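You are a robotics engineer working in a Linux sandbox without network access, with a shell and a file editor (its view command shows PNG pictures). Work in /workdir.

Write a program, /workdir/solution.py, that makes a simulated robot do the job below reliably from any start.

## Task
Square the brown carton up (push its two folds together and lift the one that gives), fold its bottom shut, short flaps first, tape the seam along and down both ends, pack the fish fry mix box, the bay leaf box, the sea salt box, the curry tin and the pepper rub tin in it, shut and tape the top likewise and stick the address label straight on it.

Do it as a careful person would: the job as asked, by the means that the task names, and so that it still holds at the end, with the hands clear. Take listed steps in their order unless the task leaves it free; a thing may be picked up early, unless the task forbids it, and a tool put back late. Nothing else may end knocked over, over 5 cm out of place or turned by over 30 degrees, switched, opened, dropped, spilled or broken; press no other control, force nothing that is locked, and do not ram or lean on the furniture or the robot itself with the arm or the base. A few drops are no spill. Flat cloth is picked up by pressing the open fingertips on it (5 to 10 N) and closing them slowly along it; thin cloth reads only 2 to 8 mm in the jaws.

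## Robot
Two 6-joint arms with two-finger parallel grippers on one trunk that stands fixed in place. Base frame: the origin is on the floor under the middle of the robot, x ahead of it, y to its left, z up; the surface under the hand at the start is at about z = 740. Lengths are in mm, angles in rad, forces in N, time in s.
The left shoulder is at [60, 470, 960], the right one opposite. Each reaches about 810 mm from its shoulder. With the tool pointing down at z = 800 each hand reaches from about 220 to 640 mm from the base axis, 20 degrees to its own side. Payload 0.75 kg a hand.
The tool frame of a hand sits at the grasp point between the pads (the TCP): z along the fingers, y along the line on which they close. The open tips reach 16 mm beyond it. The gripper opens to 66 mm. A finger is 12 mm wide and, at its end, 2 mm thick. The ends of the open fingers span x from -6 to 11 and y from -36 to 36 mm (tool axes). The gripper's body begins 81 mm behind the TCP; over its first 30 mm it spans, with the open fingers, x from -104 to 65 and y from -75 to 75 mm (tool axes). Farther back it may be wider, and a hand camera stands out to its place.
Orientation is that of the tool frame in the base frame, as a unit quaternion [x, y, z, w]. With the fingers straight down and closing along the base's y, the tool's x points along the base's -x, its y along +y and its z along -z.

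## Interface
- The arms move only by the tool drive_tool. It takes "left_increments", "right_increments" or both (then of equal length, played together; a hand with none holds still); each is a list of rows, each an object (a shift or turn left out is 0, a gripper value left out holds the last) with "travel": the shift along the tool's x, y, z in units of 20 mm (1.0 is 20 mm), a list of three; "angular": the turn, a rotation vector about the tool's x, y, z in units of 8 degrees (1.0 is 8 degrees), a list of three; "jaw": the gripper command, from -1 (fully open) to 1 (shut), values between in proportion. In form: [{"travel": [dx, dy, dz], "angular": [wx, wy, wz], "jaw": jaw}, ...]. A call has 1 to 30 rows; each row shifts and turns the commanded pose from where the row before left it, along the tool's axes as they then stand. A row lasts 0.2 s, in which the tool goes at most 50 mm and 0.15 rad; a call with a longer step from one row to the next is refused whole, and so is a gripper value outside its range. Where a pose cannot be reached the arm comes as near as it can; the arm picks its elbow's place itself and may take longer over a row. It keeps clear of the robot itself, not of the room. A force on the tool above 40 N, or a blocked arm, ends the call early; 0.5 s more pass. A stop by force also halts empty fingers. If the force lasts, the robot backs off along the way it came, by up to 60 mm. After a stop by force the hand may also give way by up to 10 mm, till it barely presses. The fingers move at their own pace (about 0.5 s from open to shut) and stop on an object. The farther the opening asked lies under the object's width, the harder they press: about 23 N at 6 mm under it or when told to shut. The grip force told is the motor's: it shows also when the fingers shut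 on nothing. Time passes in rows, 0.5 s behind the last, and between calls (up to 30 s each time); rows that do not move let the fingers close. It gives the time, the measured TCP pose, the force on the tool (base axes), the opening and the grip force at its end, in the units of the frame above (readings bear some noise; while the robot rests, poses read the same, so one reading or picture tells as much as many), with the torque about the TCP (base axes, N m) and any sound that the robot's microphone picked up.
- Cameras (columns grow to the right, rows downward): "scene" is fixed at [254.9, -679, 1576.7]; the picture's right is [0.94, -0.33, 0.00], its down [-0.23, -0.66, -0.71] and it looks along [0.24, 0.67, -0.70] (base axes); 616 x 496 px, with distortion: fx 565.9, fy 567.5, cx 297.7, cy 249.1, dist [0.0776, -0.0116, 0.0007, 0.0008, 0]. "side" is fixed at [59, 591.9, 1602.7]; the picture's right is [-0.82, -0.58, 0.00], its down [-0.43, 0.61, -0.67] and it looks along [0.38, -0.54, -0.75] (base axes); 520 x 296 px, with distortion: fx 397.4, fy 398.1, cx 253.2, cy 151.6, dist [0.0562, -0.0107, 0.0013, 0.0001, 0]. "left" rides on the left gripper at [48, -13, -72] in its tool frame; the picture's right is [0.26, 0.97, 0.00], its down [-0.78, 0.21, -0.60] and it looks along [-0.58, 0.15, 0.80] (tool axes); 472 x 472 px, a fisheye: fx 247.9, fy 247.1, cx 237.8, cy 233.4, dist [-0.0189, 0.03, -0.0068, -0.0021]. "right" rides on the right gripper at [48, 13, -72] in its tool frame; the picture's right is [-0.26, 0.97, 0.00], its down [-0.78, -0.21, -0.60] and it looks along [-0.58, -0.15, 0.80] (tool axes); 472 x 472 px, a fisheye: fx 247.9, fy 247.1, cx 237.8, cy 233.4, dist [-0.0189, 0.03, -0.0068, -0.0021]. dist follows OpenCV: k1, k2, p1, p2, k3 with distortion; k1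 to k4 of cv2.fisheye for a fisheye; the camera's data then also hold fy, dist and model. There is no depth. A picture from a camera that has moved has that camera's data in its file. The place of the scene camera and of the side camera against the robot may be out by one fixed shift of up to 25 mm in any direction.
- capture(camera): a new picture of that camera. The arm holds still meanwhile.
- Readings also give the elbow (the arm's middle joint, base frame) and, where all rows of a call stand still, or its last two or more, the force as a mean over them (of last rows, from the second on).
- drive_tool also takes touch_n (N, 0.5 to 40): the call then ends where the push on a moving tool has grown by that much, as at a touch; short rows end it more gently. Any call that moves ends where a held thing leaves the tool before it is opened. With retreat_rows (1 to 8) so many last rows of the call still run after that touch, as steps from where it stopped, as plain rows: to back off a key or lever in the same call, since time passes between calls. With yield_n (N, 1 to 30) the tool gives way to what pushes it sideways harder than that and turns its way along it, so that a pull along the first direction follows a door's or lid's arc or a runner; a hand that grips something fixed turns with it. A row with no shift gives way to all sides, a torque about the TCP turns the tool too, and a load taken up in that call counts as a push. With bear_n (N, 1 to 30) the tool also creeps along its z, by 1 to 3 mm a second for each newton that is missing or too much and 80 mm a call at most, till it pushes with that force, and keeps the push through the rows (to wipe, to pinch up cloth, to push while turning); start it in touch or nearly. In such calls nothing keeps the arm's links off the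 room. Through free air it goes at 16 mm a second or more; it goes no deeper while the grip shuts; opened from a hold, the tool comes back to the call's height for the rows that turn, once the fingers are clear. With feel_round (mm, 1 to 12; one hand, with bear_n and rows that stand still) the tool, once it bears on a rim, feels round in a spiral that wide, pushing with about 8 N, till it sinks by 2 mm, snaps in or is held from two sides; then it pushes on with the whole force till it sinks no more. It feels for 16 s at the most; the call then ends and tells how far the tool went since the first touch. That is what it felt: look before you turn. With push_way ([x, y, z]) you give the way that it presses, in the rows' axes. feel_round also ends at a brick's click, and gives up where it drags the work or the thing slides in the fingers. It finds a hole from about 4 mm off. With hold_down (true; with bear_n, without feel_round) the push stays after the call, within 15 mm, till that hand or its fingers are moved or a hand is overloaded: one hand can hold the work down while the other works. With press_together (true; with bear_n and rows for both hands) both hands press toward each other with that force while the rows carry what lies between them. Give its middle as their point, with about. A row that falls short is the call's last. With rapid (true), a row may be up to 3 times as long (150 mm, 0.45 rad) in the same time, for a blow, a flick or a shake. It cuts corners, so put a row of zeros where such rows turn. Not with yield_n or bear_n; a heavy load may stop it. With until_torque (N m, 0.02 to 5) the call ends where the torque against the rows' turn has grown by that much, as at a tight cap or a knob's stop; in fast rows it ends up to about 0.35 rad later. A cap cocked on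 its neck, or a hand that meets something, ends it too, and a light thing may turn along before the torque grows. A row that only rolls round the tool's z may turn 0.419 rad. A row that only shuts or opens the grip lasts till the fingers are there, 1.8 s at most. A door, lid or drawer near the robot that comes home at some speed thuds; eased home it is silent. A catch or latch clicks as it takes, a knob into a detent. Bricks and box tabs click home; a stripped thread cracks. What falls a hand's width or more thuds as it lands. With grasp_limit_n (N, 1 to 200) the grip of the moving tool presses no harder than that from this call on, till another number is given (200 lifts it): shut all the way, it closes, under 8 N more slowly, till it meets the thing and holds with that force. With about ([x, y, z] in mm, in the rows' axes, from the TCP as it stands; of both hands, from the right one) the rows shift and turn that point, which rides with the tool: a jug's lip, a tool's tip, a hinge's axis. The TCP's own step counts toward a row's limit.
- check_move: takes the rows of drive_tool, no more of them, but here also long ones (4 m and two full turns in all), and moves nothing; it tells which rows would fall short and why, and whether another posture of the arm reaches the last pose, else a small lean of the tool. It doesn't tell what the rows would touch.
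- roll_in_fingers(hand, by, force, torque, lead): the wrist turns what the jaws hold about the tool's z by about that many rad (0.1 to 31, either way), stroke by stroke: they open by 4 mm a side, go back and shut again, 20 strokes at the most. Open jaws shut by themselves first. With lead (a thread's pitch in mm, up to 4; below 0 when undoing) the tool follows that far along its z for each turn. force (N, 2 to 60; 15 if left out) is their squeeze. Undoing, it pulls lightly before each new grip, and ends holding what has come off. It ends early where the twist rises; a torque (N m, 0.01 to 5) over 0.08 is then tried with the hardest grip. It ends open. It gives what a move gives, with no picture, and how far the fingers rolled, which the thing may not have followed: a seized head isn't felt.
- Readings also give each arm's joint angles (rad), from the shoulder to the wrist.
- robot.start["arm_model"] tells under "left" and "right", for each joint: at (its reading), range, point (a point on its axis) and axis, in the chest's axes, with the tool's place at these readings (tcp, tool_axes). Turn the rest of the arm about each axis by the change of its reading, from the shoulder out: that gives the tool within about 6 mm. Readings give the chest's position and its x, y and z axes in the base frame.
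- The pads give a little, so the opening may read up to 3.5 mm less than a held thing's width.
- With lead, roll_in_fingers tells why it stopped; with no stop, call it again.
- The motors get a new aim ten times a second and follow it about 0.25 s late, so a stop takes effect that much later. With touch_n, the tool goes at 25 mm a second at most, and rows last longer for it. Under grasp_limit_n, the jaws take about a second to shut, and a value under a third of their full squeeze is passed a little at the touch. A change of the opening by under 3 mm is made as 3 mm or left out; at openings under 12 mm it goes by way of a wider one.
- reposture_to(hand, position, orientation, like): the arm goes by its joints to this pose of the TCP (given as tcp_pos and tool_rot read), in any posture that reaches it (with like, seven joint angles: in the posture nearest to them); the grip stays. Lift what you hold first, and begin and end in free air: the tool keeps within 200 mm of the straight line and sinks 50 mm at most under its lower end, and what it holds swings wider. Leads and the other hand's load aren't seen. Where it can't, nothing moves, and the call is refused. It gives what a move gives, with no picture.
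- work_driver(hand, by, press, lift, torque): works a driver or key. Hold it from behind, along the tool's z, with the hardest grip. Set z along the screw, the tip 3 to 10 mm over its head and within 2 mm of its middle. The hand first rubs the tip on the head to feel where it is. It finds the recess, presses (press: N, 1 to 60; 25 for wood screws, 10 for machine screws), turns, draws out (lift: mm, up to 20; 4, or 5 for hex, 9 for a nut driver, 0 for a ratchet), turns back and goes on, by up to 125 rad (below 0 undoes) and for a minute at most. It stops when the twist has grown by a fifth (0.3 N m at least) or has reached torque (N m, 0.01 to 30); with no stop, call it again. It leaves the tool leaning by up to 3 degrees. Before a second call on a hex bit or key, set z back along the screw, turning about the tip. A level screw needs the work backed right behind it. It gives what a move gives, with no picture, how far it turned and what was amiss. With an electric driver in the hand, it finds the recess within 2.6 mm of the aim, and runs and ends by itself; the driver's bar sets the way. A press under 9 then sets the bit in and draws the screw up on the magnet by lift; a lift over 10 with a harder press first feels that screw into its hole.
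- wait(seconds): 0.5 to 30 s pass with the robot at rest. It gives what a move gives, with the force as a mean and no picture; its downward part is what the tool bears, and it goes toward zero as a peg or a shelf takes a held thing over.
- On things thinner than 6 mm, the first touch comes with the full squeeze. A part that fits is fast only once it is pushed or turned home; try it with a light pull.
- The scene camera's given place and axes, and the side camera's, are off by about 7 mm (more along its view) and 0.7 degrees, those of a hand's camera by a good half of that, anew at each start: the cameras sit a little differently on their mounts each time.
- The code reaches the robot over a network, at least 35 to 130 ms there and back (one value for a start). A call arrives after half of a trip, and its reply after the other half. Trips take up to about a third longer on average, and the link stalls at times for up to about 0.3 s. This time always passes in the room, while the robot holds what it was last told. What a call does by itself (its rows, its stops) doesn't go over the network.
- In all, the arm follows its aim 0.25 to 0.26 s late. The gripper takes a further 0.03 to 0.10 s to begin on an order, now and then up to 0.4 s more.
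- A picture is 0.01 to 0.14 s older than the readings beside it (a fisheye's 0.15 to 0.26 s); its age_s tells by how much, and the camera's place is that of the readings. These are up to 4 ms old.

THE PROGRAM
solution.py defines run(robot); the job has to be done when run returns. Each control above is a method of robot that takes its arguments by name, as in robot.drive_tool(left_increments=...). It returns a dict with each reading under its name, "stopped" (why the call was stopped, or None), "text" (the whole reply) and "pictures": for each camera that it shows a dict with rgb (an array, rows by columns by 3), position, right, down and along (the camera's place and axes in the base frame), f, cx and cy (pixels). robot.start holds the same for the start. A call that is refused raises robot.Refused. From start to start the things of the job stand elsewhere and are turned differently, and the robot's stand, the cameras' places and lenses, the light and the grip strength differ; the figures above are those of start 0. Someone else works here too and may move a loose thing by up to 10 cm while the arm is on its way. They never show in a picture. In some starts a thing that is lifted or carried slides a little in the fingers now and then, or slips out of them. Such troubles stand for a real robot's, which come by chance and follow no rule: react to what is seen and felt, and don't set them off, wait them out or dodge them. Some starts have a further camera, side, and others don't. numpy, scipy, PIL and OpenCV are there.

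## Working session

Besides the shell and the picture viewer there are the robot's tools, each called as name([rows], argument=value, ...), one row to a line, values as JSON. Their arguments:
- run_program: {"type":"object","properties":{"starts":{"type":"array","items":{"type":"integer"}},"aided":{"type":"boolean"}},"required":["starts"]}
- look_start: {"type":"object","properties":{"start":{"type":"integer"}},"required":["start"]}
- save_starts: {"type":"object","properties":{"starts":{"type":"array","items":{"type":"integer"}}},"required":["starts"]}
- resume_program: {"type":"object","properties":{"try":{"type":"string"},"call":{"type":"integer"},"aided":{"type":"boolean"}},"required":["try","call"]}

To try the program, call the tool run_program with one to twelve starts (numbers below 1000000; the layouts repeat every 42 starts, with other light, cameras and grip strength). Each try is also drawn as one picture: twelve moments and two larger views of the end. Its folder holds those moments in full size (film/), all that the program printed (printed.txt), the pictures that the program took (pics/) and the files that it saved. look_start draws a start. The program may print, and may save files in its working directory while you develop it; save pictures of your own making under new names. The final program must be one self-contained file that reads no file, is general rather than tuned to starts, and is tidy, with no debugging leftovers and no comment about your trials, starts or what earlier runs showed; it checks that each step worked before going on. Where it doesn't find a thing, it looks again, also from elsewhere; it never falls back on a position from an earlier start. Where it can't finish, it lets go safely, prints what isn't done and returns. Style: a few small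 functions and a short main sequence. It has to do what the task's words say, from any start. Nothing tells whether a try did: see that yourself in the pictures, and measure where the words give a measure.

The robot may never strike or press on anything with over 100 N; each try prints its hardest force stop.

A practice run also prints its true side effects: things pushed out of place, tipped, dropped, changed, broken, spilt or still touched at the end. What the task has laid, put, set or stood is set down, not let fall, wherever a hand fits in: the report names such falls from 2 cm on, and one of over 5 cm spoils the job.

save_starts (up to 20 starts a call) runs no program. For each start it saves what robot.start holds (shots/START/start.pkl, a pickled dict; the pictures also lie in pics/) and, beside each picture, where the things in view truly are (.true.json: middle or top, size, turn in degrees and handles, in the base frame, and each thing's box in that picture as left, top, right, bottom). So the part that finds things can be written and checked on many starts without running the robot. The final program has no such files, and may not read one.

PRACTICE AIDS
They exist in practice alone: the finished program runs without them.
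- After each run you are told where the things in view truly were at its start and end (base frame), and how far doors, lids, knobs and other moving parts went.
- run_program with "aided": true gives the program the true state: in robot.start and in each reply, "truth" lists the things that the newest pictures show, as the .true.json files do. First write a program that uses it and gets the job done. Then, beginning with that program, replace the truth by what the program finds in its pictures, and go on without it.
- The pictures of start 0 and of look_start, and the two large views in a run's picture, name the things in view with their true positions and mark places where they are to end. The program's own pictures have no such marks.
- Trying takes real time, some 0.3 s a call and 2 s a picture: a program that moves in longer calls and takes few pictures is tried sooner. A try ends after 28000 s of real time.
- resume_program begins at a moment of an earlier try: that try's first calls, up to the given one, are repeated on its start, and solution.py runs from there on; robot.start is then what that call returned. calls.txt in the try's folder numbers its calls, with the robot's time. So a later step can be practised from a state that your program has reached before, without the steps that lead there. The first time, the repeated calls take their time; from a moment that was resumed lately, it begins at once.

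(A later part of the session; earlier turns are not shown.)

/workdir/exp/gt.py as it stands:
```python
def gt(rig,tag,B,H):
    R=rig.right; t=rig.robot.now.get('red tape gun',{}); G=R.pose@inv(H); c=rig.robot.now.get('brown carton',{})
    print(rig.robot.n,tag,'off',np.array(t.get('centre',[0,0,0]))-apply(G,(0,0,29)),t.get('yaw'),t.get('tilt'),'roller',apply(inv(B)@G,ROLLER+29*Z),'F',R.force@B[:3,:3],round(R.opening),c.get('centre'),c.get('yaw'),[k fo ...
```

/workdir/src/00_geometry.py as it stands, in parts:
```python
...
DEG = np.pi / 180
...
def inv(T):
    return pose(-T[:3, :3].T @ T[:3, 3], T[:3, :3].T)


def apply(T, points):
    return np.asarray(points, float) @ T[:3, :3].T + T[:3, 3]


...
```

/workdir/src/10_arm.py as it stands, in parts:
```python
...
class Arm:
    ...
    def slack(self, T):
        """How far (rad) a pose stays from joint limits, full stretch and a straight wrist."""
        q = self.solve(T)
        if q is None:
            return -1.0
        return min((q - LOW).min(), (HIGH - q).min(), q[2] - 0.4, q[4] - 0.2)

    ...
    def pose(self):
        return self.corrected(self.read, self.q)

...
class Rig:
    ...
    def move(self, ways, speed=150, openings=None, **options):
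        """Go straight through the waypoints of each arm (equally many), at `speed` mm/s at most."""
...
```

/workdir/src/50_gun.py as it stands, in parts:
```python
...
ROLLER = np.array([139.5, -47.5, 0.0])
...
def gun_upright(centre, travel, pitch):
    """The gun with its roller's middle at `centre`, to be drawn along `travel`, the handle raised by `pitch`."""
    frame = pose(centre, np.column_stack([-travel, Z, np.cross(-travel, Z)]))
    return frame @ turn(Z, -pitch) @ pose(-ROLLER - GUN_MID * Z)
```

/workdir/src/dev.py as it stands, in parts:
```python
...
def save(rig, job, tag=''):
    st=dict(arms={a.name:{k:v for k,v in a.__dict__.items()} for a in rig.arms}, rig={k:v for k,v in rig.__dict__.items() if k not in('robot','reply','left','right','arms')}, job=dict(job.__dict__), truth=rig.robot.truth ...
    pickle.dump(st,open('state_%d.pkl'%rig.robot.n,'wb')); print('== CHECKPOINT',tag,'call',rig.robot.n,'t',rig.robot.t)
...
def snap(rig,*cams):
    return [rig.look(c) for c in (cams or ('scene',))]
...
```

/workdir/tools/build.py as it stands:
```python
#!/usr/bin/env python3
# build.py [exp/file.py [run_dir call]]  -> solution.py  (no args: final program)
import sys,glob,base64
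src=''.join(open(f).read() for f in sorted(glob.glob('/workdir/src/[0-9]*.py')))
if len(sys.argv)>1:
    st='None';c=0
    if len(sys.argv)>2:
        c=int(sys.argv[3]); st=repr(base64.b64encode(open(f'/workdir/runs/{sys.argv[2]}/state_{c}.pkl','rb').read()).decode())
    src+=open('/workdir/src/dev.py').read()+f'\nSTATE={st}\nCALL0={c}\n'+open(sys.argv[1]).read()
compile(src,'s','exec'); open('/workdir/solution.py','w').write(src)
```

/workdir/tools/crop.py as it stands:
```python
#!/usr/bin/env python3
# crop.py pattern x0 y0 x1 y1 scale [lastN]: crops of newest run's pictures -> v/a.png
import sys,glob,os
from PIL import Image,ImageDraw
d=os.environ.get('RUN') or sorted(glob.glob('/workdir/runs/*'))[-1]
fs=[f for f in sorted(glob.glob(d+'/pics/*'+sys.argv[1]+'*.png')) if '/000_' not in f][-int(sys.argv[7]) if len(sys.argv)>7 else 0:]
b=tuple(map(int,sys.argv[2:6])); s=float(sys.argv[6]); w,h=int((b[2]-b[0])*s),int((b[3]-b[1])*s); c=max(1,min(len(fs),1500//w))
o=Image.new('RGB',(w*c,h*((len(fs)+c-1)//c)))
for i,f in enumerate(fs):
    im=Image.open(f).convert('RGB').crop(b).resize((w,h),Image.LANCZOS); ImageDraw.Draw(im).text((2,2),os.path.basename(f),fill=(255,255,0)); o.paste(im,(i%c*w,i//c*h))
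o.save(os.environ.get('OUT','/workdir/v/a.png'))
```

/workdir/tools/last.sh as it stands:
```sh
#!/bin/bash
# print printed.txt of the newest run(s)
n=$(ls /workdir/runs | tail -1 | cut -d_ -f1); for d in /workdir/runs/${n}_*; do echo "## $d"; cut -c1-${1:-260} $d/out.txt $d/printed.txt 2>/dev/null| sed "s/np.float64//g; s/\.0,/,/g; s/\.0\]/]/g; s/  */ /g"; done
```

View /workdir/v/a.png

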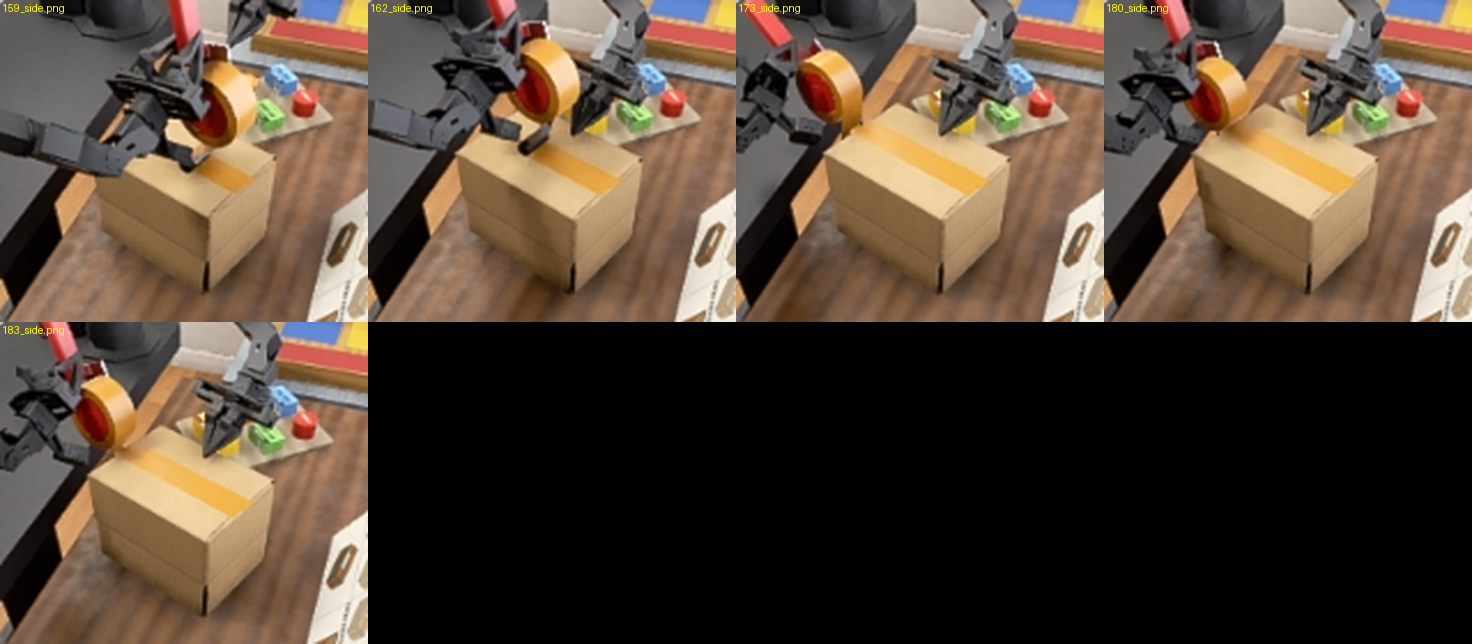

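View /workdir/v/b.png

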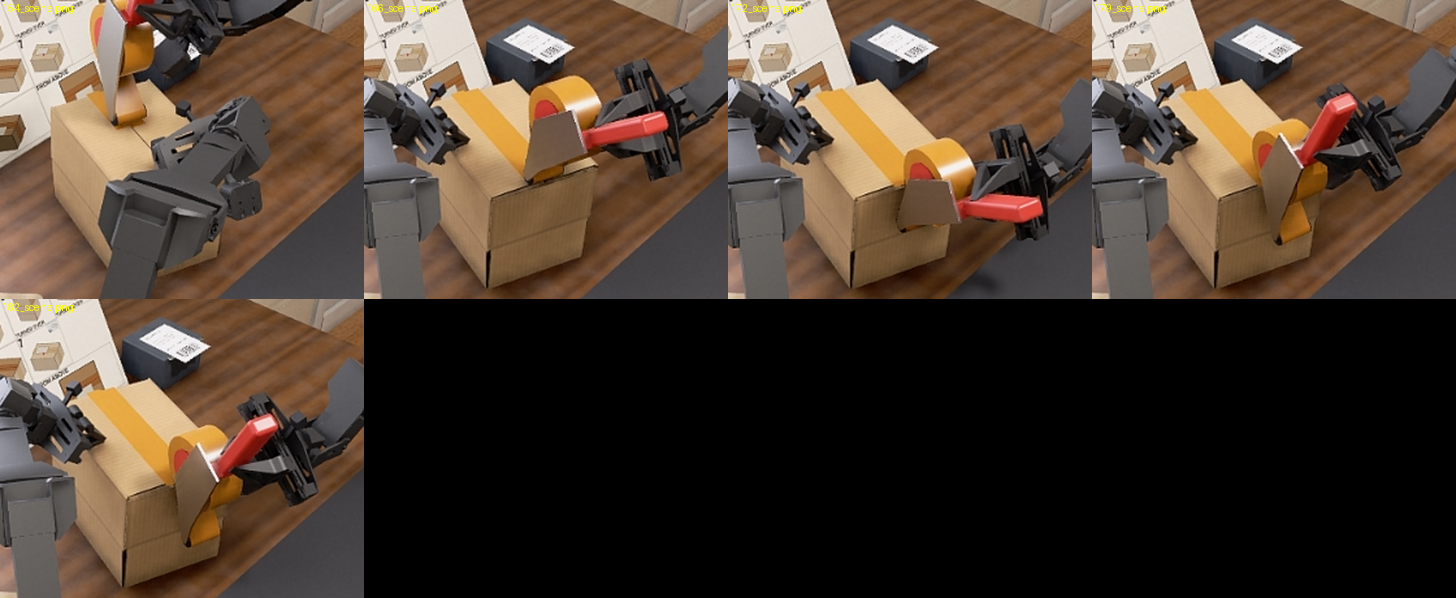

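```bash
cd /workdir && cat exp/gt.py > exp/tp6.py; cat >> exp/tp6.py <<'E'
def experiment(rig,job):
    L,R=rig.arms; H=job.H; B=job.box
    def at(x,z,p): return gun_upright(apply(B,(x,0,z)),B[:3,0],p*DEG)@H
    def go(ps,t,speed=50,**k):
        rig.move({R:[at(*p) for p in ps]},speed=speed,**k); gt(rig,t,B,H); print('     ',rig.reply['right_torque'],[round(R.slack(at(*p)),2) for p in ps])
    snap(rig,'scene')
    go([(175,20,55)],'away',60); snap(rig,'scene')
    go([(185,60,55)],'away',60); snap(rig,'scene')
    go([(185,100,55)],'away',60); snap(rig,'scene')
    go([(185,140,55)],'away',60); snap(rig,'scene','side')
E
python3 tools/build.py exp/tp6.py 055_start27 147
```

```text
(no output)
```

resume_program(try="055_start27", call=147, aided=true)

```text
start 27: the program ran to its end; ended at 227 s after 10 calls; force stops 0; side effects: parcel back bottom is still touched; parcel gun is still touched; picture: runs/056_start27/film.png
truly, at the start (base frame, mm): brown carton middle [395.0, -45.0, 742.0], turned -90.0 degrees; fish fry mix box middle [375.0, 275.0, 772.0], turned 135.0 degrees; brown carton inside top [350.0, -45.0, 828.0], turned -90.0 degrees; bay leaf box middle [482.0, 306.0, 767.0], turned 135.0 degrees; sea salt box middle [483.0, 446.0, 769.0], turned 135.0 degrees; curry tin middle [412.0, 383.0, 772.0], turned 132.0 degrees; pepper rub tin middle [554.0, 368.0, 772.0], turned 132.0 degrees; address label middle [639.0, -430.0, 815.0], turned -90.0 degrees; brown carton front bottom flap middle [301.0, -45.0, 742.0], turned to 0.0 degrees (shut 90.0, open 0.0); brown carton left bottom flap middle [305.0, -10.0, 749.0], turned to 0.0 degrees (shut 90.0, open 0.0); brown carton left wall middle [395.0, -10.0, 749.0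], turned to 2.0 degrees (shut 90.0, open 0.0); brown carton back bottom flap middle [301.0, -215.0, 752.0], turned to 0.0 degrees (shut 90.0, open 0.0); brown carton back wall middle [395.0, -215.0, 752.0], turned to 178.0 degrees (shut 90.0, open 0.0); seasoning board middle [445.0, 339.0, 746.0], turned 132.0 degrees; brown carton left top flap middle [485.0, -10.0, 749.0], turned to 0.0 degrees (shut 90.0, open 0.0); brown carton front top flap middle [489.0, -45.0, 742.0], turned to 0.0 degrees (shut 90.0, open 0.0)
truly, at the end (base frame, mm): brown carton middle [385.0, -136.0, 876.0], turned -19.0 degrees; fish fry mix box middle [375.0, 275.0, 772.0], turned 135.0 degrees; brown carton inside top [413.0, -54.0, 921.0], turned -19.0 degrees; bay leaf box middle [482.0, 306.0, 767.0], turned 135.0 degrees; sea salt box middle [483.0, 446.0, 769.0], turned 135.0 degrees; curry tin middle [412.0, 383.0, 772.0], turned 132.0 degrees; pepper rub tin middle [554.0, 368.0, 772.0], turned 132.0 degrees; address label middle [639.0, -430.0, 815.0], turned -90.0 degrees; brown carton back bottom flap middle [432.0, -15.0, 927.0], turned to 90.2 degrees (shut 90.0, open 0.0); brown carton back wall middle [446.0, 26.0, 876.0], turned to 91.7 degrees (shut 90.0, open 0.0); red tape gun middle [203.0, 20.0, 1131.0], turned -27.0 degrees; brown carton right bottom flap middle [490.0, -80.0, 923.0], turned to 89.9 degrees (shut 90.0, open 0.0); brown carton left bottom flap middle [341.0, -30.0, 923.0], turned to 89.9 degrees (shut 90.0, open 0.0); brown carton front bottom flap middle [399.0, -95.0, 927.0], turned to 90.1 degrees (shut 90.0, open 0.0); brown carton right wall middle [531.0, -95.0, 876.0], turned to 88.3 degrees (shut 90.0, open 0.0); brown carton left wall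 middle [301.0, -15.0, 876.0], turned to 88.3 degrees (shut 90.0, open 0.0)
truly, parts that move: brown carton front bottom flap turns from 90 (shut) to 0 (open) degrees: 0 at the start, 0 to 90.3 on the way, 90.1 at the end; brown carton left bottom flap turns from 90 (shut) to 0 (open) degrees: 0 at the start, 0 to 90 on the way, 89.9 at the end; brown carton left wall turns from 90 (shut) to 0 (open) degrees: 2 at the start, 2 to 88.3 on the way, 88.3 at the end; brown carton back bottom flap turns from 90 (shut) to 0 (open) degrees: 0 at the start, 0 to 90.3 on the way, 90.2 at the end; brown carton back wall turns from 90 (shut) to 0 (open) degrees: 178 at the start, 91.7 to 178 on the way, 91.7 at the end; brown carton left top flap turns from 90 (shut) to 0 (open) degrees: 0 at the start, 0 to 0 on the way, 0 at the end; brown carton front top flap turns from 90 (shut) to 0 (open) degrees: 0 at the start, 0 to 0 on the way, 0 at the end; brown carton right bottom flap turns from 90 (shut) to 0 (open) degrees: 90 at the start, 89.9 to 90 on the way, 89.9 at the end
```

```bash
cd /workdir && tools/last.sh; tools/crop.py scene 330 150 480 330 2.5 4
```

```text
## /workdir/runs/056_start27
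149 away off [ 0.5 -2.4 2.2] -26.0 86 roller [174.8 8.7 -0.4] F [ 0.9 -4. -10.6] 22 [385, -136, 876] -19.0 []
 [0.25, 0.3, 0] [(0.07)]
151 away off [ 0.2 -2.9 1.7] -27.0 85 roller [183.5 9.6 34.3] F [ -0.4 -0.6 -10.9] 22 [385, -136, 876] -19.0 []
 [0.22, 0.18, 0.01] [(0.05)]
153 away off [ 0.3 -2.6 1.3] -28.0 85 roller [182.9 9.1 72.8] F [ -0.4 -1. -10.8] 22 [385, -136, 876] -19.0 []
 [0.23, 0.16, -0.04] [(0.06)]
155 away off [ 0.7 -2.2 1.4] -27.0 86 roller [183.5 6. 112.8] F [ -0.5 -0.8 -10.2] 22 [385, -136, 876] -19.0 []
 [0.26, 0.18, 0.01] [(0.09)]
== CHECKPOINT end call 157 t 226.4
```

View /workdir/v/a.png

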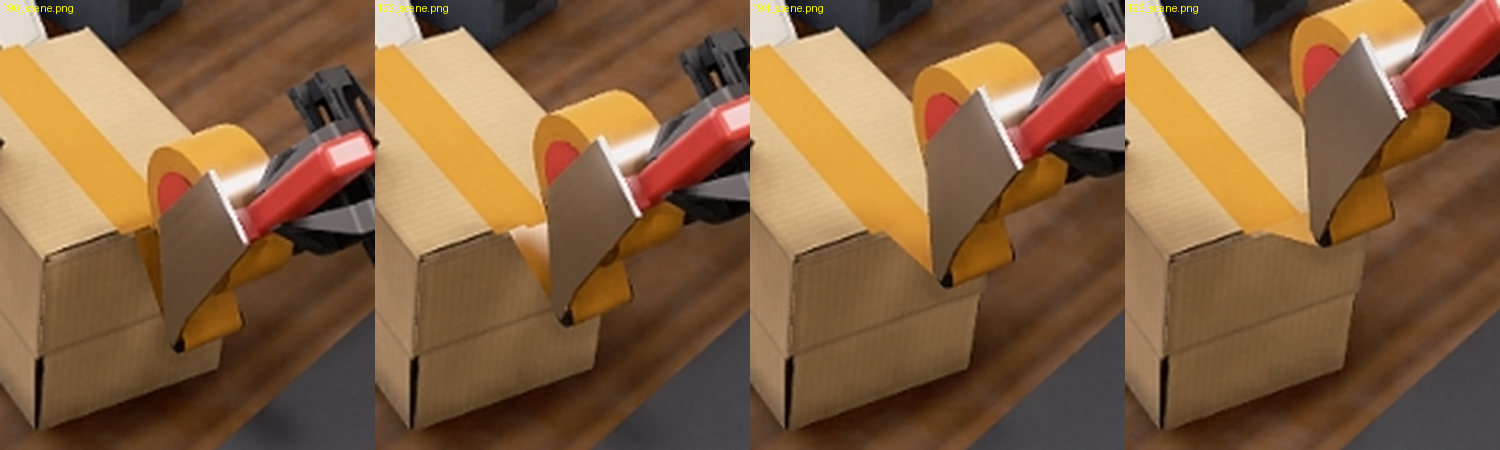

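```bash
cd /workdir && cat exp/gt.py > exp/tp7.py; cat >> exp/tp7.py <<'E'
def experiment(rig,job):
    L,R=rig.arms; H=job.H; B=job.box
    def at(x,z,p): return gun_upright(apply(B,(x,0,z)),B[:3,0],p*DEG)@H
    def go(ps,t,speed=50,**k):
        rig.move({R:[at(*p) for p in ps]},speed=speed,**k); G=inv(B)@R.pose@inv(H)
        print(rig.robot.n,t,ps[-1],'roller',apply(G,ROLLER+29*Z),'pitch %.0f'%(np.arctan2(-G[2,0],-G[0,0])/DEG),'M',(B[:3,:3].T@rig.reply['right_torque']*100).round(),'F',(R.force@B[:3,:3]).round(),rig.robot.now['brown carton']['centre'],R.opening)
    go([(134,54,38)],'corner',30)
    go([(135,45,30)],'corner',30)
    for x in (126,120,114,108): go([(x,42,28)],'press',30)
    for z in (30,20,10): go([(108,z,28)],'wall',30)
    snap(rig,'scene'); save(rig,job,'wall')
    for p in (34,40,46,52,58,64): go([(112,16,p)],'tilt',60)
    snap(rig,'scene')
    go([(150,10,60)],'away',60); snap(rig,'scene')
    go([(180,40,55)],'away',60); snap(rig,'scene')
E
python3 tools/build.py exp/tp7.py 055_start27 131
```

```text
(no output)
```

resume_program(try="055_start27", call=131, aided=true)

```text
start 27: the program ran to its end; ended at 228 s after 21 calls; force stops 0; side effects: parcel back bottom is still touched; parcel gun is still touched; picture: runs/057_start27/film.png
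truly, at the start (base frame, mm): brown carton middle [395.0, -45.0, 742.0], turned -90.0 degrees; fish fry mix box middle [375.0, 275.0, 772.0], turned 135.0 degrees; brown carton inside top [350.0, -45.0, 828.0], turned -90.0 degrees; bay leaf box middle [482.0, 306.0, 767.0], turned 135.0 degrees; sea salt box middle [483.0, 446.0, 769.0], turned 135.0 degrees; curry tin middle [412.0, 383.0, 772.0], turned 132.0 degrees; pepper rub tin middle [554.0, 368.0, 772.0], turned 132.0 degrees; address label middle [639.0, -430.0, 815.0], turned -90.0 degrees; brown carton front bottom flap middle [301.0, -45.0, 742.0], turned to 0.0 degrees (shut 90.0, open 0.0); brown carton left bottom flap middle [305.0, -10.0, 749.0], turned to 0.0 degrees (shut 90.0, open 0.0); brown carton left wall middle [395.0, -10.0, 749.0], turned to 2.0 degrees (shut 90.0, open 0.0); brown carton back bottom flap middle [301.0, -215.0, 752.0], turned to 0.0 degrees (shut 90.0, open 0.0); brown carton back wall middle [395.0, -215.0, 752.0], turned to 178.0 degrees (shut 90.0, open 0.0); seasoning board middle [445.0, 339.0, 746.0], turned 132.0 degrees; brown carton left top flap middle [485.0, -10.0, 749.0], turned to 0.0 degrees (shut 90.0, open 0.0); brown carton front top flap middle [489.0, -45.0, 742.0], turned to 0.0 degrees (shut 90.0, open 0.0)
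truly, at the end (base frame, mm): brown carton middle [385.0, -136.0, 876.0], turned -19.0 degrees; fish fry mix box middle [375.0, 275.0, 772.0], turned 135.0 degrees; brown carton inside top [413.0, -54.0, 921.0], turned -19.0 degrees; bay leaf box middle [482.0, 306.0, 767.0], turned 135.0 degrees; sea salt box middle [483.0, 446.0, 769.0], turned 135.0 degrees; curry tin middle [412.0, 383.0, 772.0], turned 132.0 degrees; pepper rub tin middle [554.0, 368.0, 772.0], turned 132.0 degrees; address label middle [639.0, -430.0, 815.0], turned -90.0 degrees; brown carton back bottom flap middle [432.0, -15.0, 927.0], turned to 90.2 degrees (shut 90.0, open 0.0); brown carton back wall middle [446.0, 26.0, 876.0], turned to 91.7 degrees (shut 90.0, open 0.0); red tape gun middle [205.0, 16.0, 1031.0], turned -26.0 degrees; brown carton right bottom flap middle [490.0, -80.0, 923.0], turned to 89.9 degrees (shut 90.0, open 0.0); brown carton left bottom flap middle [341.0, -30.0, 923.0], turned to 89.9 degrees (shut 90.0, open 0.0); brown carton front bottom flap middle [399.0, -96.0, 927.0], turned to 90.2 degrees (shut 90.0, open 0.0); brown carton right wall middle [531.0, -95.0, 876.0], turned to 88.3 degrees (shut 90.0, open 0.0); brown carton left wall middle [301.0, -15.0, 876.0], turned to 88.3 degrees (shut 90.0, open 0.0)
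truly, parts that move: brown carton front bottom flap turns from 90 (shut) to 0 (open) degrees: 0 at the start, 0 to 90.3 on the way, 90.2 at the end; brown carton left bottom flap turns from 90 (shut) to 0 (open) degrees: 0 at the start, 0 to 90 on the way, 89.9 at the end; brown carton left wall turns from 90 (shut) to 0 (open) degrees: 2 at the start, 2 to 88.3 on the way, 88.3 at the end; brown carton back bottom flap turns from 90 (shut) to 0 (open) degrees: 0 at the start, 0 to 90.3 on the way, 90.2 at the end; brown carton back wall turns from 90 (shut) to 0 (open) degrees: 178 at the start, 91.7 to 178 on the way, 91.7 at the end; brown carton left top flap turns from 90 (shut) to 0 (open) degrees: 0 at the start, 0 to 0 on the way, 0 at the end; brown carton front top flap turns from 90 (shut) to 0 (open) degrees: 0 at the start, 0 to 0 on the way, 0 at the end; brown carton right bottom flap turns from 90 (shut) to 0 (open) degrees: 90 at the start, 89.9 to 90 on the way, 89.9 at the end
```

```bash
cd /workdir && tools/last.sh; tools/crop.py scene 330 150 480 330 2.5 4
```

```text
## /workdir/runs/057_start27
132 corner (134, 54, 38) roller [135.4 2.9 49.4] pitch 38 M [ -0. -31. 2.] F [-2. -1. -0.] [385, -136, 876] 21.9
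133 corner (135, 45, 30) roller [135.8 2. 40. ] pitch 30 M [ 4. -46. 5.] F [-0. -1. 0.] [385, -136, 876] 21.9
134 press (126, 42, 28) roller [135.2 0.1 36.5] pitch 28 M [ 8. -63. -7.] F [ 3. -0. 0.] [385, -136, 876] 21.9
135 press (120, 42, 28) roller [134.4 -0.5 37.5] pitch 27 M [ 16. -40. -17.] F [ 4. -2. -1.] [385, -136, 876] 21.9
 [136] heard: rip
136 press (114, 42, 28) roller [133.7 -2.3 37.9] pitch 27 M [ 12. -49. -16.] F [ 7. -2. -1.] [385, -136, 876] 21.9
137 press (108, 42, 28) roller [126.5 -1.8 36.5] pitch 28 M [ 14. -57. -19.] F [ 7. -3. -1.] [385, -136, 876] 22.8
 [138] heard: rip
138 wall (108, 30, 28) roller [126.1 -1.6 26.8] pitch 28 M [ 26. -60. -20.] F [ 5. -3. 2.] [385, -136, 876] 22.8
139 wall (108, 20, 28) roller [126. -1.9 16.7] pitch 28 M [ 26. -68. -9.] F [ 4. -2. 1.] [385, -136, 876] 22.8
140 wall (108, 10, 28) roller [124.9 -2.2 5.6] pitch 28 M [ 26. -65. -7.] F [ 5. -0. 2.] [385, -136, 876] 23.0
== CHECKPOINT wall call 141 t 217.7
142 tilt (112, 16, 34) roller [122.4 2.6 -1.7] pitch 34 M [-17. -56. 1.] F [ 3. -7. -11.] [385, -136, 876] 23.0
143 tilt (112, 16, 40) roller [120.9 5. -2.6] pitch 40 M [-10. -44. -10.] F [ 4. -4. -10.] [385, -136, 876] 23.0
144 tilt (112, 16, 46) roller [123.2 6.4 -4.7] pitch 46 M [ 22. -30. -19.] F [ 3. -1. -8.] [385, -136, 876] 23.0
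145 tilt (112, 16, 52) roller [128.3 7.1 -3.1] pitch 52 M [ -8. -49. -14.] F [ 5. 2. -9.] [385, -136, 876] 23.0
146 tilt (112, 16, 58) roller [132. 4.8 -1.7] pitch 58 M [ 8. -50. -20.] F [ 5. 2. -8.] [385, -136, 876] 23.0
147 tilt (112, 16, 64) roller [135.4 5.7 1.3] pitch 64 M [ 21. -49. -19.] F [ 6. 1. -4.] [385, -136, 876] 23.0
149 away (150, 10, 60) roller [150. 2.7 4.5] pitch 60 M [ 9. -29. 3.] F [-1. -2. 1.] [385, -136, 876] 23.0
151 away (180, 40, 55) roller [179.3 9.8 14.8] pitch 55 M [-13. -32. 7.] F [ -0. 0. -11.] [385, -136, 876] 23.0
== CHECKPOINT end call 152 t 227.6
```

View /workdir/v/a.png

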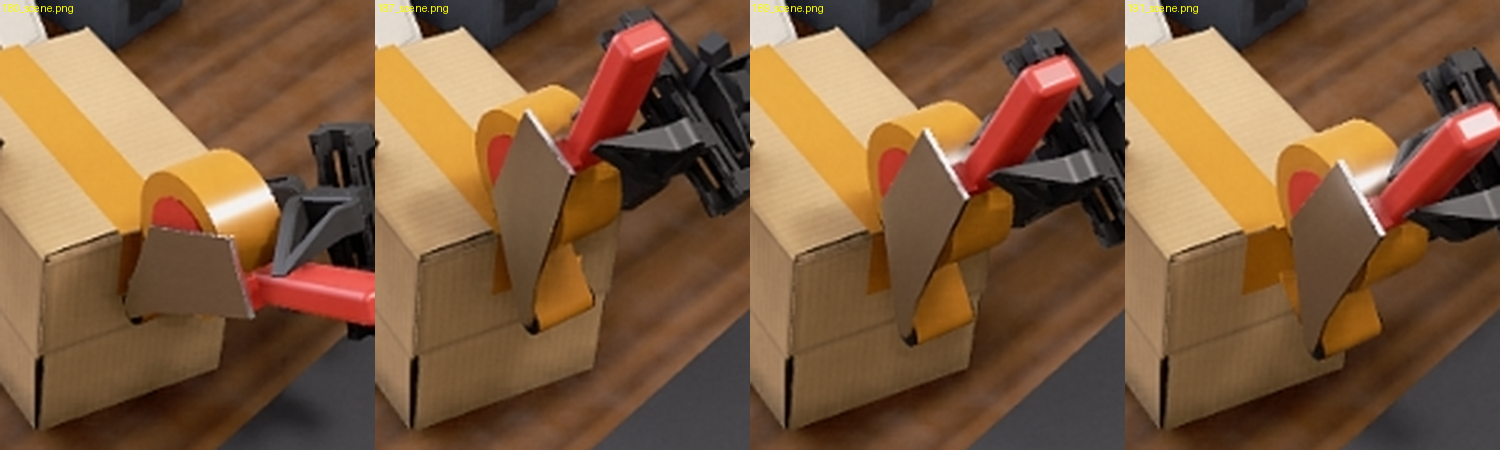

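```bash
cd /workdir
cat exp/gt.py > exp/tp8.py; cat >> exp/tp8.py <<'E'
def experiment(rig,job):
    L,R=rig.arms; H=job.H; B=job.box
    def at(x,z,p): return gun_upright(apply(B,(x,0,z)),B[:3,0],p*DEG)@H
    def go(ps,t,speed=50,**k):
        rig.move({R:[at(*p) for p in ps]},speed=speed,**k); G=inv(B)@R.pose@inv(H); g=rig.robot.now.get('red tape gun',{})
        print(rig.robot.n,t,ps[-1],'roller',apply(G,ROLLER+29*Z),'pitch %.0f'%(np.arctan2(-G[2,0],-G[0,0])/DEG),'off',apply(inv(B),g.get('centre',[0,0,0]))-apply(G,(0,0,29)),'M',(B[:3,:3].T@rig.reply['right_torque']*100).round(),'F',(R.force@B[:3,:3]).round(),rig.robot.now['brown carton']['centre'],R.opening,round(R.slack(at(*ps[-1])),2))
        return rig.reply.get('heard')
    go([(-170,10,108)],'pitch')
    for x in range(-150,-80,4):
        if go([(x,10,108)],'press',30): break
    snap(rig,'side')
    for z in (25,40,55): go([(x,z,108)],'up',30)
    snap(rig,'side')
    go([(-160,80,108)],'off',30); snap(rig,'side')
E
python3 tools/build.py exp/tp8.py 052_start27 104
```

```text
(no output)
```

resume_program(try="052_start27", call=104, aided=true)

```text
start 27: the program ran to its end; ended at 198 s after 26 calls; force stops 0; side effects: parcel back bottom is still touched; parcel front bottom is still touched; parcel gun is still touched; picture: runs/058_start27/film.png
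truly, at the start (base frame, mm): brown carton middle [395.0, -45.0, 742.0], turned -90.0 degrees; fish fry mix box middle [375.0, 275.0, 772.0], turned 135.0 degrees; brown carton inside top [350.0, -45.0, 828.0], turned -90.0 degrees; bay leaf box middle [482.0, 306.0, 767.0], turned 135.0 degrees; sea salt box middle [483.0, 446.0, 769.0], turned 135.0 degrees; curry tin middle [412.0, 383.0, 772.0], turned 132.0 degrees; pepper rub tin middle [554.0, 368.0, 772.0], turned 132.0 degrees; address label middle [639.0, -430.0, 815.0], turned -90.0 degrees; brown carton front bottom flap middle [301.0, -45.0, 742.0], turned to 0.0 degrees (shut 90.0, open 0.0); brown carton left bottom flap middle [305.0, -10.0, 749.0], turned to 0.0 degrees (shut 90.0, open 0.0); brown carton left wall middle [395.0, -10.0, 749.0], turned to 2.0 degrees (shut 90.0, open 0.0); brown carton back bottom flap middle [301.0, -215.0, 752.0], turned to 0.0 degrees (shut 90.0, open 0.0); brown carton back wall middle [395.0, -215.0, 752.0], turned to 178.0 degrees (shut 90.0, open 0.0); seasoning board middle [445.0, 339.0, 746.0], turned 132.0 degrees; brown carton left top flap middle [485.0, -10.0, 749.0], turned to 0.0 degrees (shut 90.0, open 0.0); brown carton front top flap middle [489.0, -45.0, 742.0], turned to 0.0 degrees (shut 90.0, open 0.0)
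truly, at the end (base frame, mm): brown carton middle [385.0, -136.0, 876.0], turned -19.0 degrees; fish fry mix box middle [375.0, 275.0, 772.0], turned 135.0 degrees; brown carton inside top [413.0, -54.0, 921.0], turned -19.0 degrees; bay leaf box middle [482.0, 306.0, 767.0], turned 135.0 degrees; sea salt box middle [483.0, 446.0, 769.0], turned 135.0 degrees; curry tin middle [412.0, 383.0, 772.0], turned 132.0 degrees; pepper rub tin middle [554.0, 368.0, 772.0], turned 132.0 degrees; address label middle [639.0, -430.0, 815.0], turned -90.0 degrees; brown carton left bottom flap middle [341.0, -30.0, 923.0], turned to 90.0 degrees (shut 90.0, open 0.0); brown carton left wall middle [301.0, -14.0, 876.0], turned to 88.3 degrees (shut 90.0, open 0.0); red tape gun middle [655.0, -124.0, 1054.0], turned 147.0 degrees; brown carton front bottom flap middle [399.0, -95.0, 927.0], turned to 90.2 degrees (shut 90.0, open 0.0); brown carton back bottom flap middle [432.0, -14.0, 927.0], turned to 90.1 degrees (shut 90.0, open 0.0); brown carton back wall middle [446.0, 27.0, 876.0], turned to 91.7 degrees (shut 90.0, open 0.0); brown carton left top flap middle [301.0, -14.0, 786.0], turned to 0.0 degrees (shut 90.0, open 0.0); brown carton right bottom flap middle [490.0, -79.0, 923.0], turned to 90.0 degrees (shut 90.0, open 0.0)
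truly, parts that move: brown carton front bottom flap turns from 90 (shut) to 0 (open) degrees: 0 at the start, 0 to 90.3 on the way, 90.2 at the end; brown carton left bottom flap turns from 90 (shut) to 0 (open) degrees: 0 at the start, 0 to 90 on the way, 90 at the end; brown carton left wall turns from 90 (shut) to 0 (open) degrees: 2 at the start, 2 to 88.3 on the way, 88.3 at the end; brown carton back bottom flap turns from 90 (shut) to 0 (open) degrees: 0 at the start, 0 to 90.1 on the way, 90.1 at the end; brown carton back wall turns from 90 (shut) to 0 (open) degrees: 178 at the start, 91.7 to 178 on the way, 91.7 at the end; brown carton left top flap turns from 90 (shut) to 0 (open) degrees: 0 at the start, 0 to 0 on the way, 0 at the end; brown carton front top flap turns from 90 (shut) to 0 (open) degrees: 0 at the start, 0 to 0 on the way, 0 at the end; brown carton right bottom flap turns from 90 (shut) to 0 (open) degrees: 90 at the start, 90 to 90 on the way, 90 at the end
```

```bash
cd /workdir && tools/last.sh; tools/crop.py side 220 70 350 200 3.5 3
```

```text
## /workdir/runs/058_start27
105 pitch (-170, 10, 108) roller [-163.6 1.7 -4.1] pitch 109 off [-5.4 -2.1 -0.4] M [-10. 6. -3.] F [14. 10. -2.] [385, -136, 876] 21.6 0.35
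106 press (-150, 10, 108) roller [-147.8 4.6 -19. ] pitch 110 off [-5.6 -1.9 -0.5] M [ 20. -3. -10.] F [-13. -11. -10.] [385, -136, 876] 21.6 0.41
107 press (-146, 10, 108) roller [-144.6 5.4 -19.7] pitch 110 off [-5.3 -1.3 -1. ] M [21. -3. -7.] F [-14. -11. -9.] [385, -136, 876] 21.6 0.42
108 press (-142, 10, 108) roller [-140.6 4.8 -20.1] pitch 110 off [-4.8 -1.3 -0.6] M [17. -6. -4.] F [-13. -10. -8.] [385, -136, 876] 21.6 0.43
109 press (-138, 10, 108) roller [-136.3 5.1 -18.4] pitch 110 off [-5.5 -2. -1.1] M [15. -1. -4.] F [-14. -10. -9.] [385, -136, 876] 21.6 0.44
110 press (-134, 10, 108) roller [-135.1 6. -18.8] pitch 110 off [-5.1 -1.5 -0.4] M [20. 10. -4.] F [-13. -10. -10.] [385, -136, 876] 21.9 0.45
111 press (-130, 10, 108) roller [-133.9 7.5 -18.2] pitch 110 off [-5.1 -1.8 -1.3] M [ 17. 23. -15.] F [-15. -10. -10.] [385, -136, 876] 21.9 0.46
112 press (-126, 10, 108) roller [-132.9 8.9 -17.6] pitch 109 off [-5.7 -2.1 -1. ] M [16. 27. -5.] F [-14. -11. -10.] [385, -136, 876] 21.9 0.47
113 press (-122, 10, 108) roller [-131.5 10.2 -16.7] pitch 109 off [-6.9 -1.6 -1. ] M [18. 33. -6.] F [-15. -9. -8.] [385, -136, 876] 21.9 0.48
114 press (-118, 10, 108) roller [-129.5 10.5 -15.9] pitch 109 off [-7.1 -2.2 -1. ] M [16. 40. -6.] F [-15. -9. -10.] [385, -136, 876] 21.9 0.49
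115 press (-114, 10, 108) roller [-126.6 11.4 -14.5] pitch 109 off [-7.9 -1.4 -1.6] M [17. 43. -7.] F [-15. -9. -10.] [385, -136, 876] 22.1 0.5
116 press (-110, 10, 108) roller [-123.7 12.4 -14.3] pitch 109 off [-8.7 -2.6 -0.8] M [14. 46. -6.] F [-14. -9. -9.] [385, -136, 876] 22.3 0.51
117 press (-106, 10, 108) roller [-119.7 12.2 -14.3] pitch 109 off [-9.9 -1.6 -1. ] M [23. 51. 3.] F [-14. -9. -9.] [385, -136, 876] 22.5 0.52
118 press (-102, 10, 108) roller [-116.2 11.8 -14.3] pitch 109 off [-11.1 -2.4 -1.1] M [30. 47. -2.] F [-15. -8. -9.] [385, -136, 876] 23.0 0.53
119 press (-98, 10, 108) roller [-112.5 12.1 -13.9] pitch 109 off [-12.5 -3. -1.4] M [25. 52. 1.] F [-15. -8. -9.] [385, -136, 876] 23.2 0.54
120 press (-94, 10, 108) roller [-110.2 12.4 -13.3] pitch 109 off [-13. -2.8 -2.1] M [25. 54. 2.] F [-14. -8. -9.] [385, -136, 876] 23.5 0.54
121 press (-90, 10, 108) roller [-106.5 13.4 -13.2] pitch 109 off [-13.8 -2.9 -2.3] M [28. 57. 1.] F [-14. -7. -9.] [385, -136, 876] 23.7 0.55
122 press (-86, 10, 108) roller [-103.3 12.7 -13. ] pitch 109 off [-15.6 -3.1 -2.2] M [29. 60. 4.] F [-15. -8. -9.] [385, -136, 876] 23.9 0.56
123 press (-82, 10, 108) roller [-99.7 12.3 -13.6] pitch 109 off [-17. -3.1 -1.8] M [28. 63. 2.] F [-14. -8. -9.] [385, -136, 876] 24.4 0.57
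125 up (-82, 25, 108) roller [-97.6 12.1 -2.7] pitch 109 off [-16.9 -3.6 -1.9] M [-15. 85. 8.] F [ -8. -3. -11.] [385, -136, 876] 24.6 0.6
126 up (-82, 40, 108) roller [-95.7 13.2 8.6] pitch 109 off [-17.9 -3.9 -2.4] M [-13. 80. 5.] F [ -5. 1. -11.] [385, -136, 876] 24.8 0.62
127 up (-82, 55, 108) roller [-94.9 12.7 24.4] pitch 109 off [-17.9 -5.1 -2.2] M [-16. 68. 7.] F [ -5. -1. -10.] [385, -136, 876] 24.8 0.65
129 off (-160, 80, 108) roller [-154.6 0.3 66.4] pitch 109 off [-4.5 -6.7 -4.5] M [-5. 9. 9.] F [15. 10. -4.] [385, -136, 876] 21.9 0.48
== CHECKPOINT end call 130 t 198.0
```

View /workdir/v/a.png

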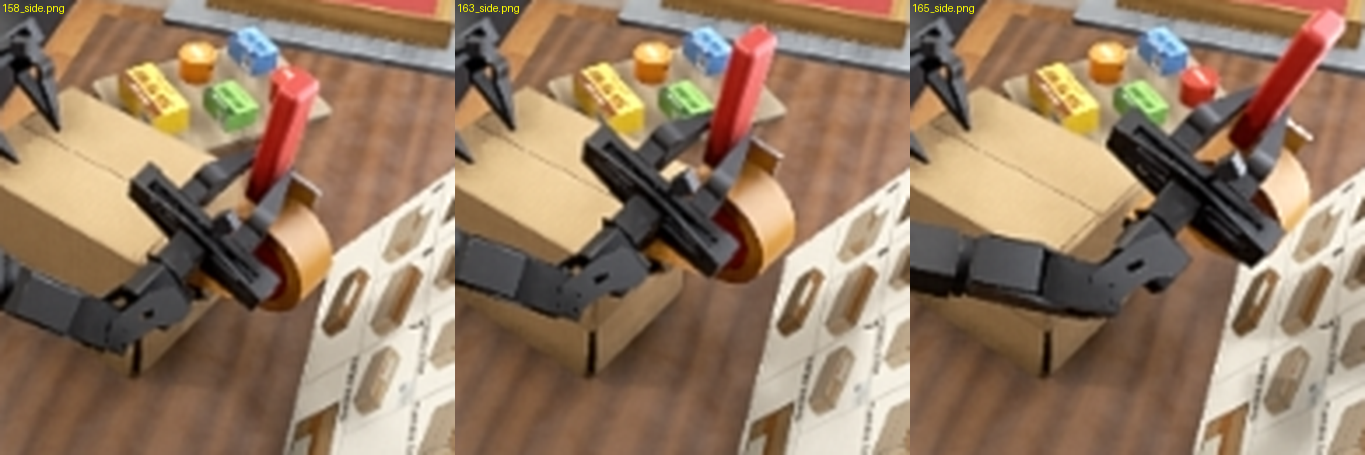

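```bash
cd /workdir && python3 - <<'E'
s=open('exp/tp8.py').read()
a=s.index("    go([(-170,10,108)]")
open('exp/tph.py','w').write(s[:a])
open('exp/tp9.py','w').write(s[:a]+'''    go([(-170,110,88),(-100,110,78)],'over',100)
    go([(-100,84,78)],'down',30)
    for z in range(76,40,-2):
        if go([(-100,z,78)],'press',30): break
    for x in (-96,-92,-88,-84,-80,-76,-72,-68,-64,-60,-56,-52): go([(x,z,78)],'pull',30)
    snap(rig,'side')
''')
E
python3 tools/build.py exp/tp9.py 052_start27 104
```

```text
(no output)
```

resume_program(try="052_start27", call=104, aided=true)

```text
start 27: the program ran to its end; ended at 194 s after 23 calls; force stops 0; side effects: parcel back bottom is still touched; parcel front bottom is still touched; parcel gun is still touched; picture: runs/059_start27/film.png
truly, at the start (base frame, mm): brown carton middle [395.0, -45.0, 742.0], turned -90.0 degrees; fish fry mix box middle [375.0, 275.0, 772.0], turned 135.0 degrees; brown carton inside top [350.0, -45.0, 828.0], turned -90.0 degrees; bay leaf box middle [482.0, 306.0, 767.0], turned 135.0 degrees; sea salt box middle [483.0, 446.0, 769.0], turned 135.0 degrees; curry tin middle [412.0, 383.0, 772.0], turned 132.0 degrees; pepper rub tin middle [554.0, 368.0, 772.0], turned 132.0 degrees; address label middle [639.0, -430.0, 815.0], turned -90.0 degrees; brown carton front bottom flap middle [301.0, -45.0, 742.0], turned to 0.0 degrees (shut 90.0, open 0.0); brown carton left bottom flap middle [305.0, -10.0, 749.0], turned to 0.0 degrees (shut 90.0, open 0.0); brown carton left wall middle [395.0, -10.0, 749.0], turned to 2.0 degrees (shut 90.0, open 0.0); brown carton back bottom flap middle [301.0, -215.0, 752.0], turned to 0.0 degrees (shut 90.0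, open 0.0); brown carton back wall middle [395.0, -215.0, 752.0], turned to 178.0 degrees (shut 90.0, open 0.0); seasoning board middle [445.0, 339.0, 746.0], turned 132.0 degrees; brown carton left top flap middle [485.0, -10.0, 749.0], turned to 0.0 degrees (shut 90.0, open 0.0); brown carton front top flap middle [489.0, -45.0, 742.0], turned to 0.0 degrees (shut 90.0, open 0.0)
truly, at the end (base frame, mm): brown carton middle [385.0, -136.0, 876.0], turned -19.0 degrees; fish fry mix box middle [375.0, 275.0, 772.0], turned 135.0 degrees; brown carton inside top [414.0, -54.0, 921.0], turned -19.0 degrees; bay leaf box middle [482.0, 306.0, 767.0], turned 135.0 degrees; sea salt box middle [483.0, 446.0, 769.0], turned 135.0 degrees; curry tin middle [412.0, 383.0, 772.0], turned 132.0 degrees; pepper rub tin middle [554.0, 368.0, 772.0], turned 132.0 degrees; address label middle [639.0, -430.0, 815.0], turned -90.0 degrees; brown carton left bottom flap middle [341.0, -29.0, 923.0], turned to 90.0 degrees (shut 90.0, open 0.0); red tape gun middle [491.0, -80.0, 1089.0], turned -14.0 degrees; brown carton left wall middle [301.0, -14.0, 876.0], turned to 88.3 degrees (shut 90.0, open 0.0); brown carton front bottom flap middle [399.0, -95.0, 927.0], turned to 90.3 degrees (shut 90.0, open 0.0); brown carton back bottom flap middle [432.0, -14.0, 927.0], turned to 90.2 degrees (shut 90.0, open 0.0); brown carton back wall middle [447.0, 27.0, 876.0], turned to 91.7 degrees (shut 90.0, open 0.0); brown carton left top flap middle [301.0, -14.0, 786.0], turned to 0.0 degrees (shut 90.0, open 0.0); brown carton right bottom flap middle [490.0, -79.0, 923.0], turned to 90.0 degrees (shut 90.0, open 0.0)
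truly, parts that move: brown carton front bottom flap turns from 90 (shut) to 0 (open) degrees: 0 at the start, 0 to 90.3 on the way, 90.3 at the end; brown carton left bottom flap turns from 90 (shut) to 0 (open) degrees: 0 at the start, 0 to 90 on the way, 90 at the end; brown carton left wall turns from 90 (shut) to 0 (open) degrees: 2 at the start, 2 to 88.3 on the way, 88.3 at the end; brown carton back bottom flap turns from 90 (shut) to 0 (open) degrees: 0 at the start, 0 to 90.2 on the way, 90.2 at the end; brown carton back wall turns from 90 (shut) to 0 (open) degrees: 178 at the start, 91.7 to 178 on the way, 91.7 at the end; brown carton left top flap turns from 90 (shut) to 0 (open) degrees: 0 at the start, 0 to 0 on the way, 0 at the end; brown carton front top flap turns from 90 (shut) to 0 (open) degrees: 0 at the start, 0 to 0 on the way, 0 at the end; brown carton right bottom flap turns from 90 (shut) to 0 (open) degrees: 90 at the start, 90 to 90 on the way, 90 at the end
```

```bash
cd /workdir && tools/last.sh | sed 's/\[38[0-9], -13[0-9], 876\]//; s/off \[[^]]*\]//'
```

```text
## /workdir/runs/059_start27
105 over (-100, 110, 78) roller [-99. 2. 84.9] pitch 80  M [ 15. -19. -4.] F [-8. -9. -6.]  21.6 0.83
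106 down (-100, 84, 78) roller [-99.2 3.2 75.7] pitch 79  M [ 21. -18. -11.] F [-2. -3. -0.]  21.6 0.8
107 press (-100, 76, 78) roller [-98.9 4. 69.6] pitch 78  M [ 20. -23. -6.] F [-1. -1. -0.]  21.6 0.79
108 press (-100, 74, 78) roller [-99.2 3.7 67.4] pitch 78  M [ 23. -20. -1.] F [-2. -0. 0.]  21.6 0.79
109 press (-100, 72, 78) roller [-99.2 3.3 65.2] pitch 78  M [ 21. -17. -4.] F [-1. -1. 0.]  21.6 0.79
110 press (-100, 70, 78) roller [-99.7 2.9 64.9] pitch 78  M [ 24. -21. -4.] F [-2. -0. 1.]  21.6 0.79
111 press (-100, 68, 78) roller [-99.4 2.7 64.9] pitch 78  M [ 23. -15. -4.] F [-2. -1. 2.]  21.6 0.79
112 press (-100, 66, 78) roller [-99.6 2.4 64.9] pitch 78  M [ 28. -18. -6.] F [1. 2. 2.]  21.6 0.79
113 press (-100, 64, 78) roller [-99.8 1.7 64.9] pitch 78  M [ 27. -24. -5.] F [-1. -0. 4.]  21.6 0.78
 [114] heard: rip
114 press (-100, 62, 78) roller [-99.7 1.3 64.9] pitch 78  M [ 29. -23. -3.] F [-3. -1. 4.]  21.6 0.78
115 pull (-96, 62, 78) roller [-99.9 0.7 64.8] pitch 78  M [27. -5. -1.] F [-7. -6. 4.]  21.6 0.78
116 pull (-92, 62, 78) roller [-98. 1.2 64.6] pitch 78  M [-1. 8. -3.] F [-6. -5. 4.]  21.6 0.77
 [117] heard: rip
117 pull (-88, 62, 78) roller [-94. 1.4 64.5] pitch 78  M [15. 12. 4.] F [-7. -6. 3.]  21.6 0.76
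118 pull (-84, 62, 78) roller [-90.4 1.1 64.4] pitch 78  M [ 8. 10. 11.] F [-7. -5. 3.]  21.6 0.76
119 pull (-80, 62, 78) roller [-85.7 0.5 64.6] pitch 78  M [ 7. 8. 13.] F [-7. -5. 4.]  21.6 0.75
120 pull (-76, 62, 78) roller [-82.3 1. 64.6] pitch 78  M [10. 13. 12.] F [-8. -5. 4.]  21.6 0.74
121 pull (-72, 62, 78) roller [-78.2 1.1 64.4] pitch 78  M [ 6. 10. 12.] F [-6. -6. 3.]  21.6 0.73
 [122] heard: rip
122 pull (-68, 62, 78) roller [-74.8 1.2 64.7] pitch 78  M [ 6. 11. 13.] F [-6. -5. 4.]  21.6 0.73
123 pull (-64, 62, 78) roller [-70.6 0.9 64.4] pitch 78  M [ 3. 12. 12.] F [-7. -5. 4.]  21.6 0.72
124 pull (-60, 62, 78) roller [-65.9 0.2 64.5] pitch 78  M [10. 8. 12.] F [-7. -7. 4.]  21.6 0.71
125 pull (-56, 62, 78) roller [-62.6 0.5 64.5] pitch 78  M [ 7. 10. 11.] F [-7. -5. 2.]  21.6 0.71
126 pull (-52, 62, 78) roller [-58.6 0.7 64.5] pitch 78  M [7. 7. 3.] F [-6. -6. 3.]  21.6 0.7
== CHECKPOINT end call 127 t 193.9
```

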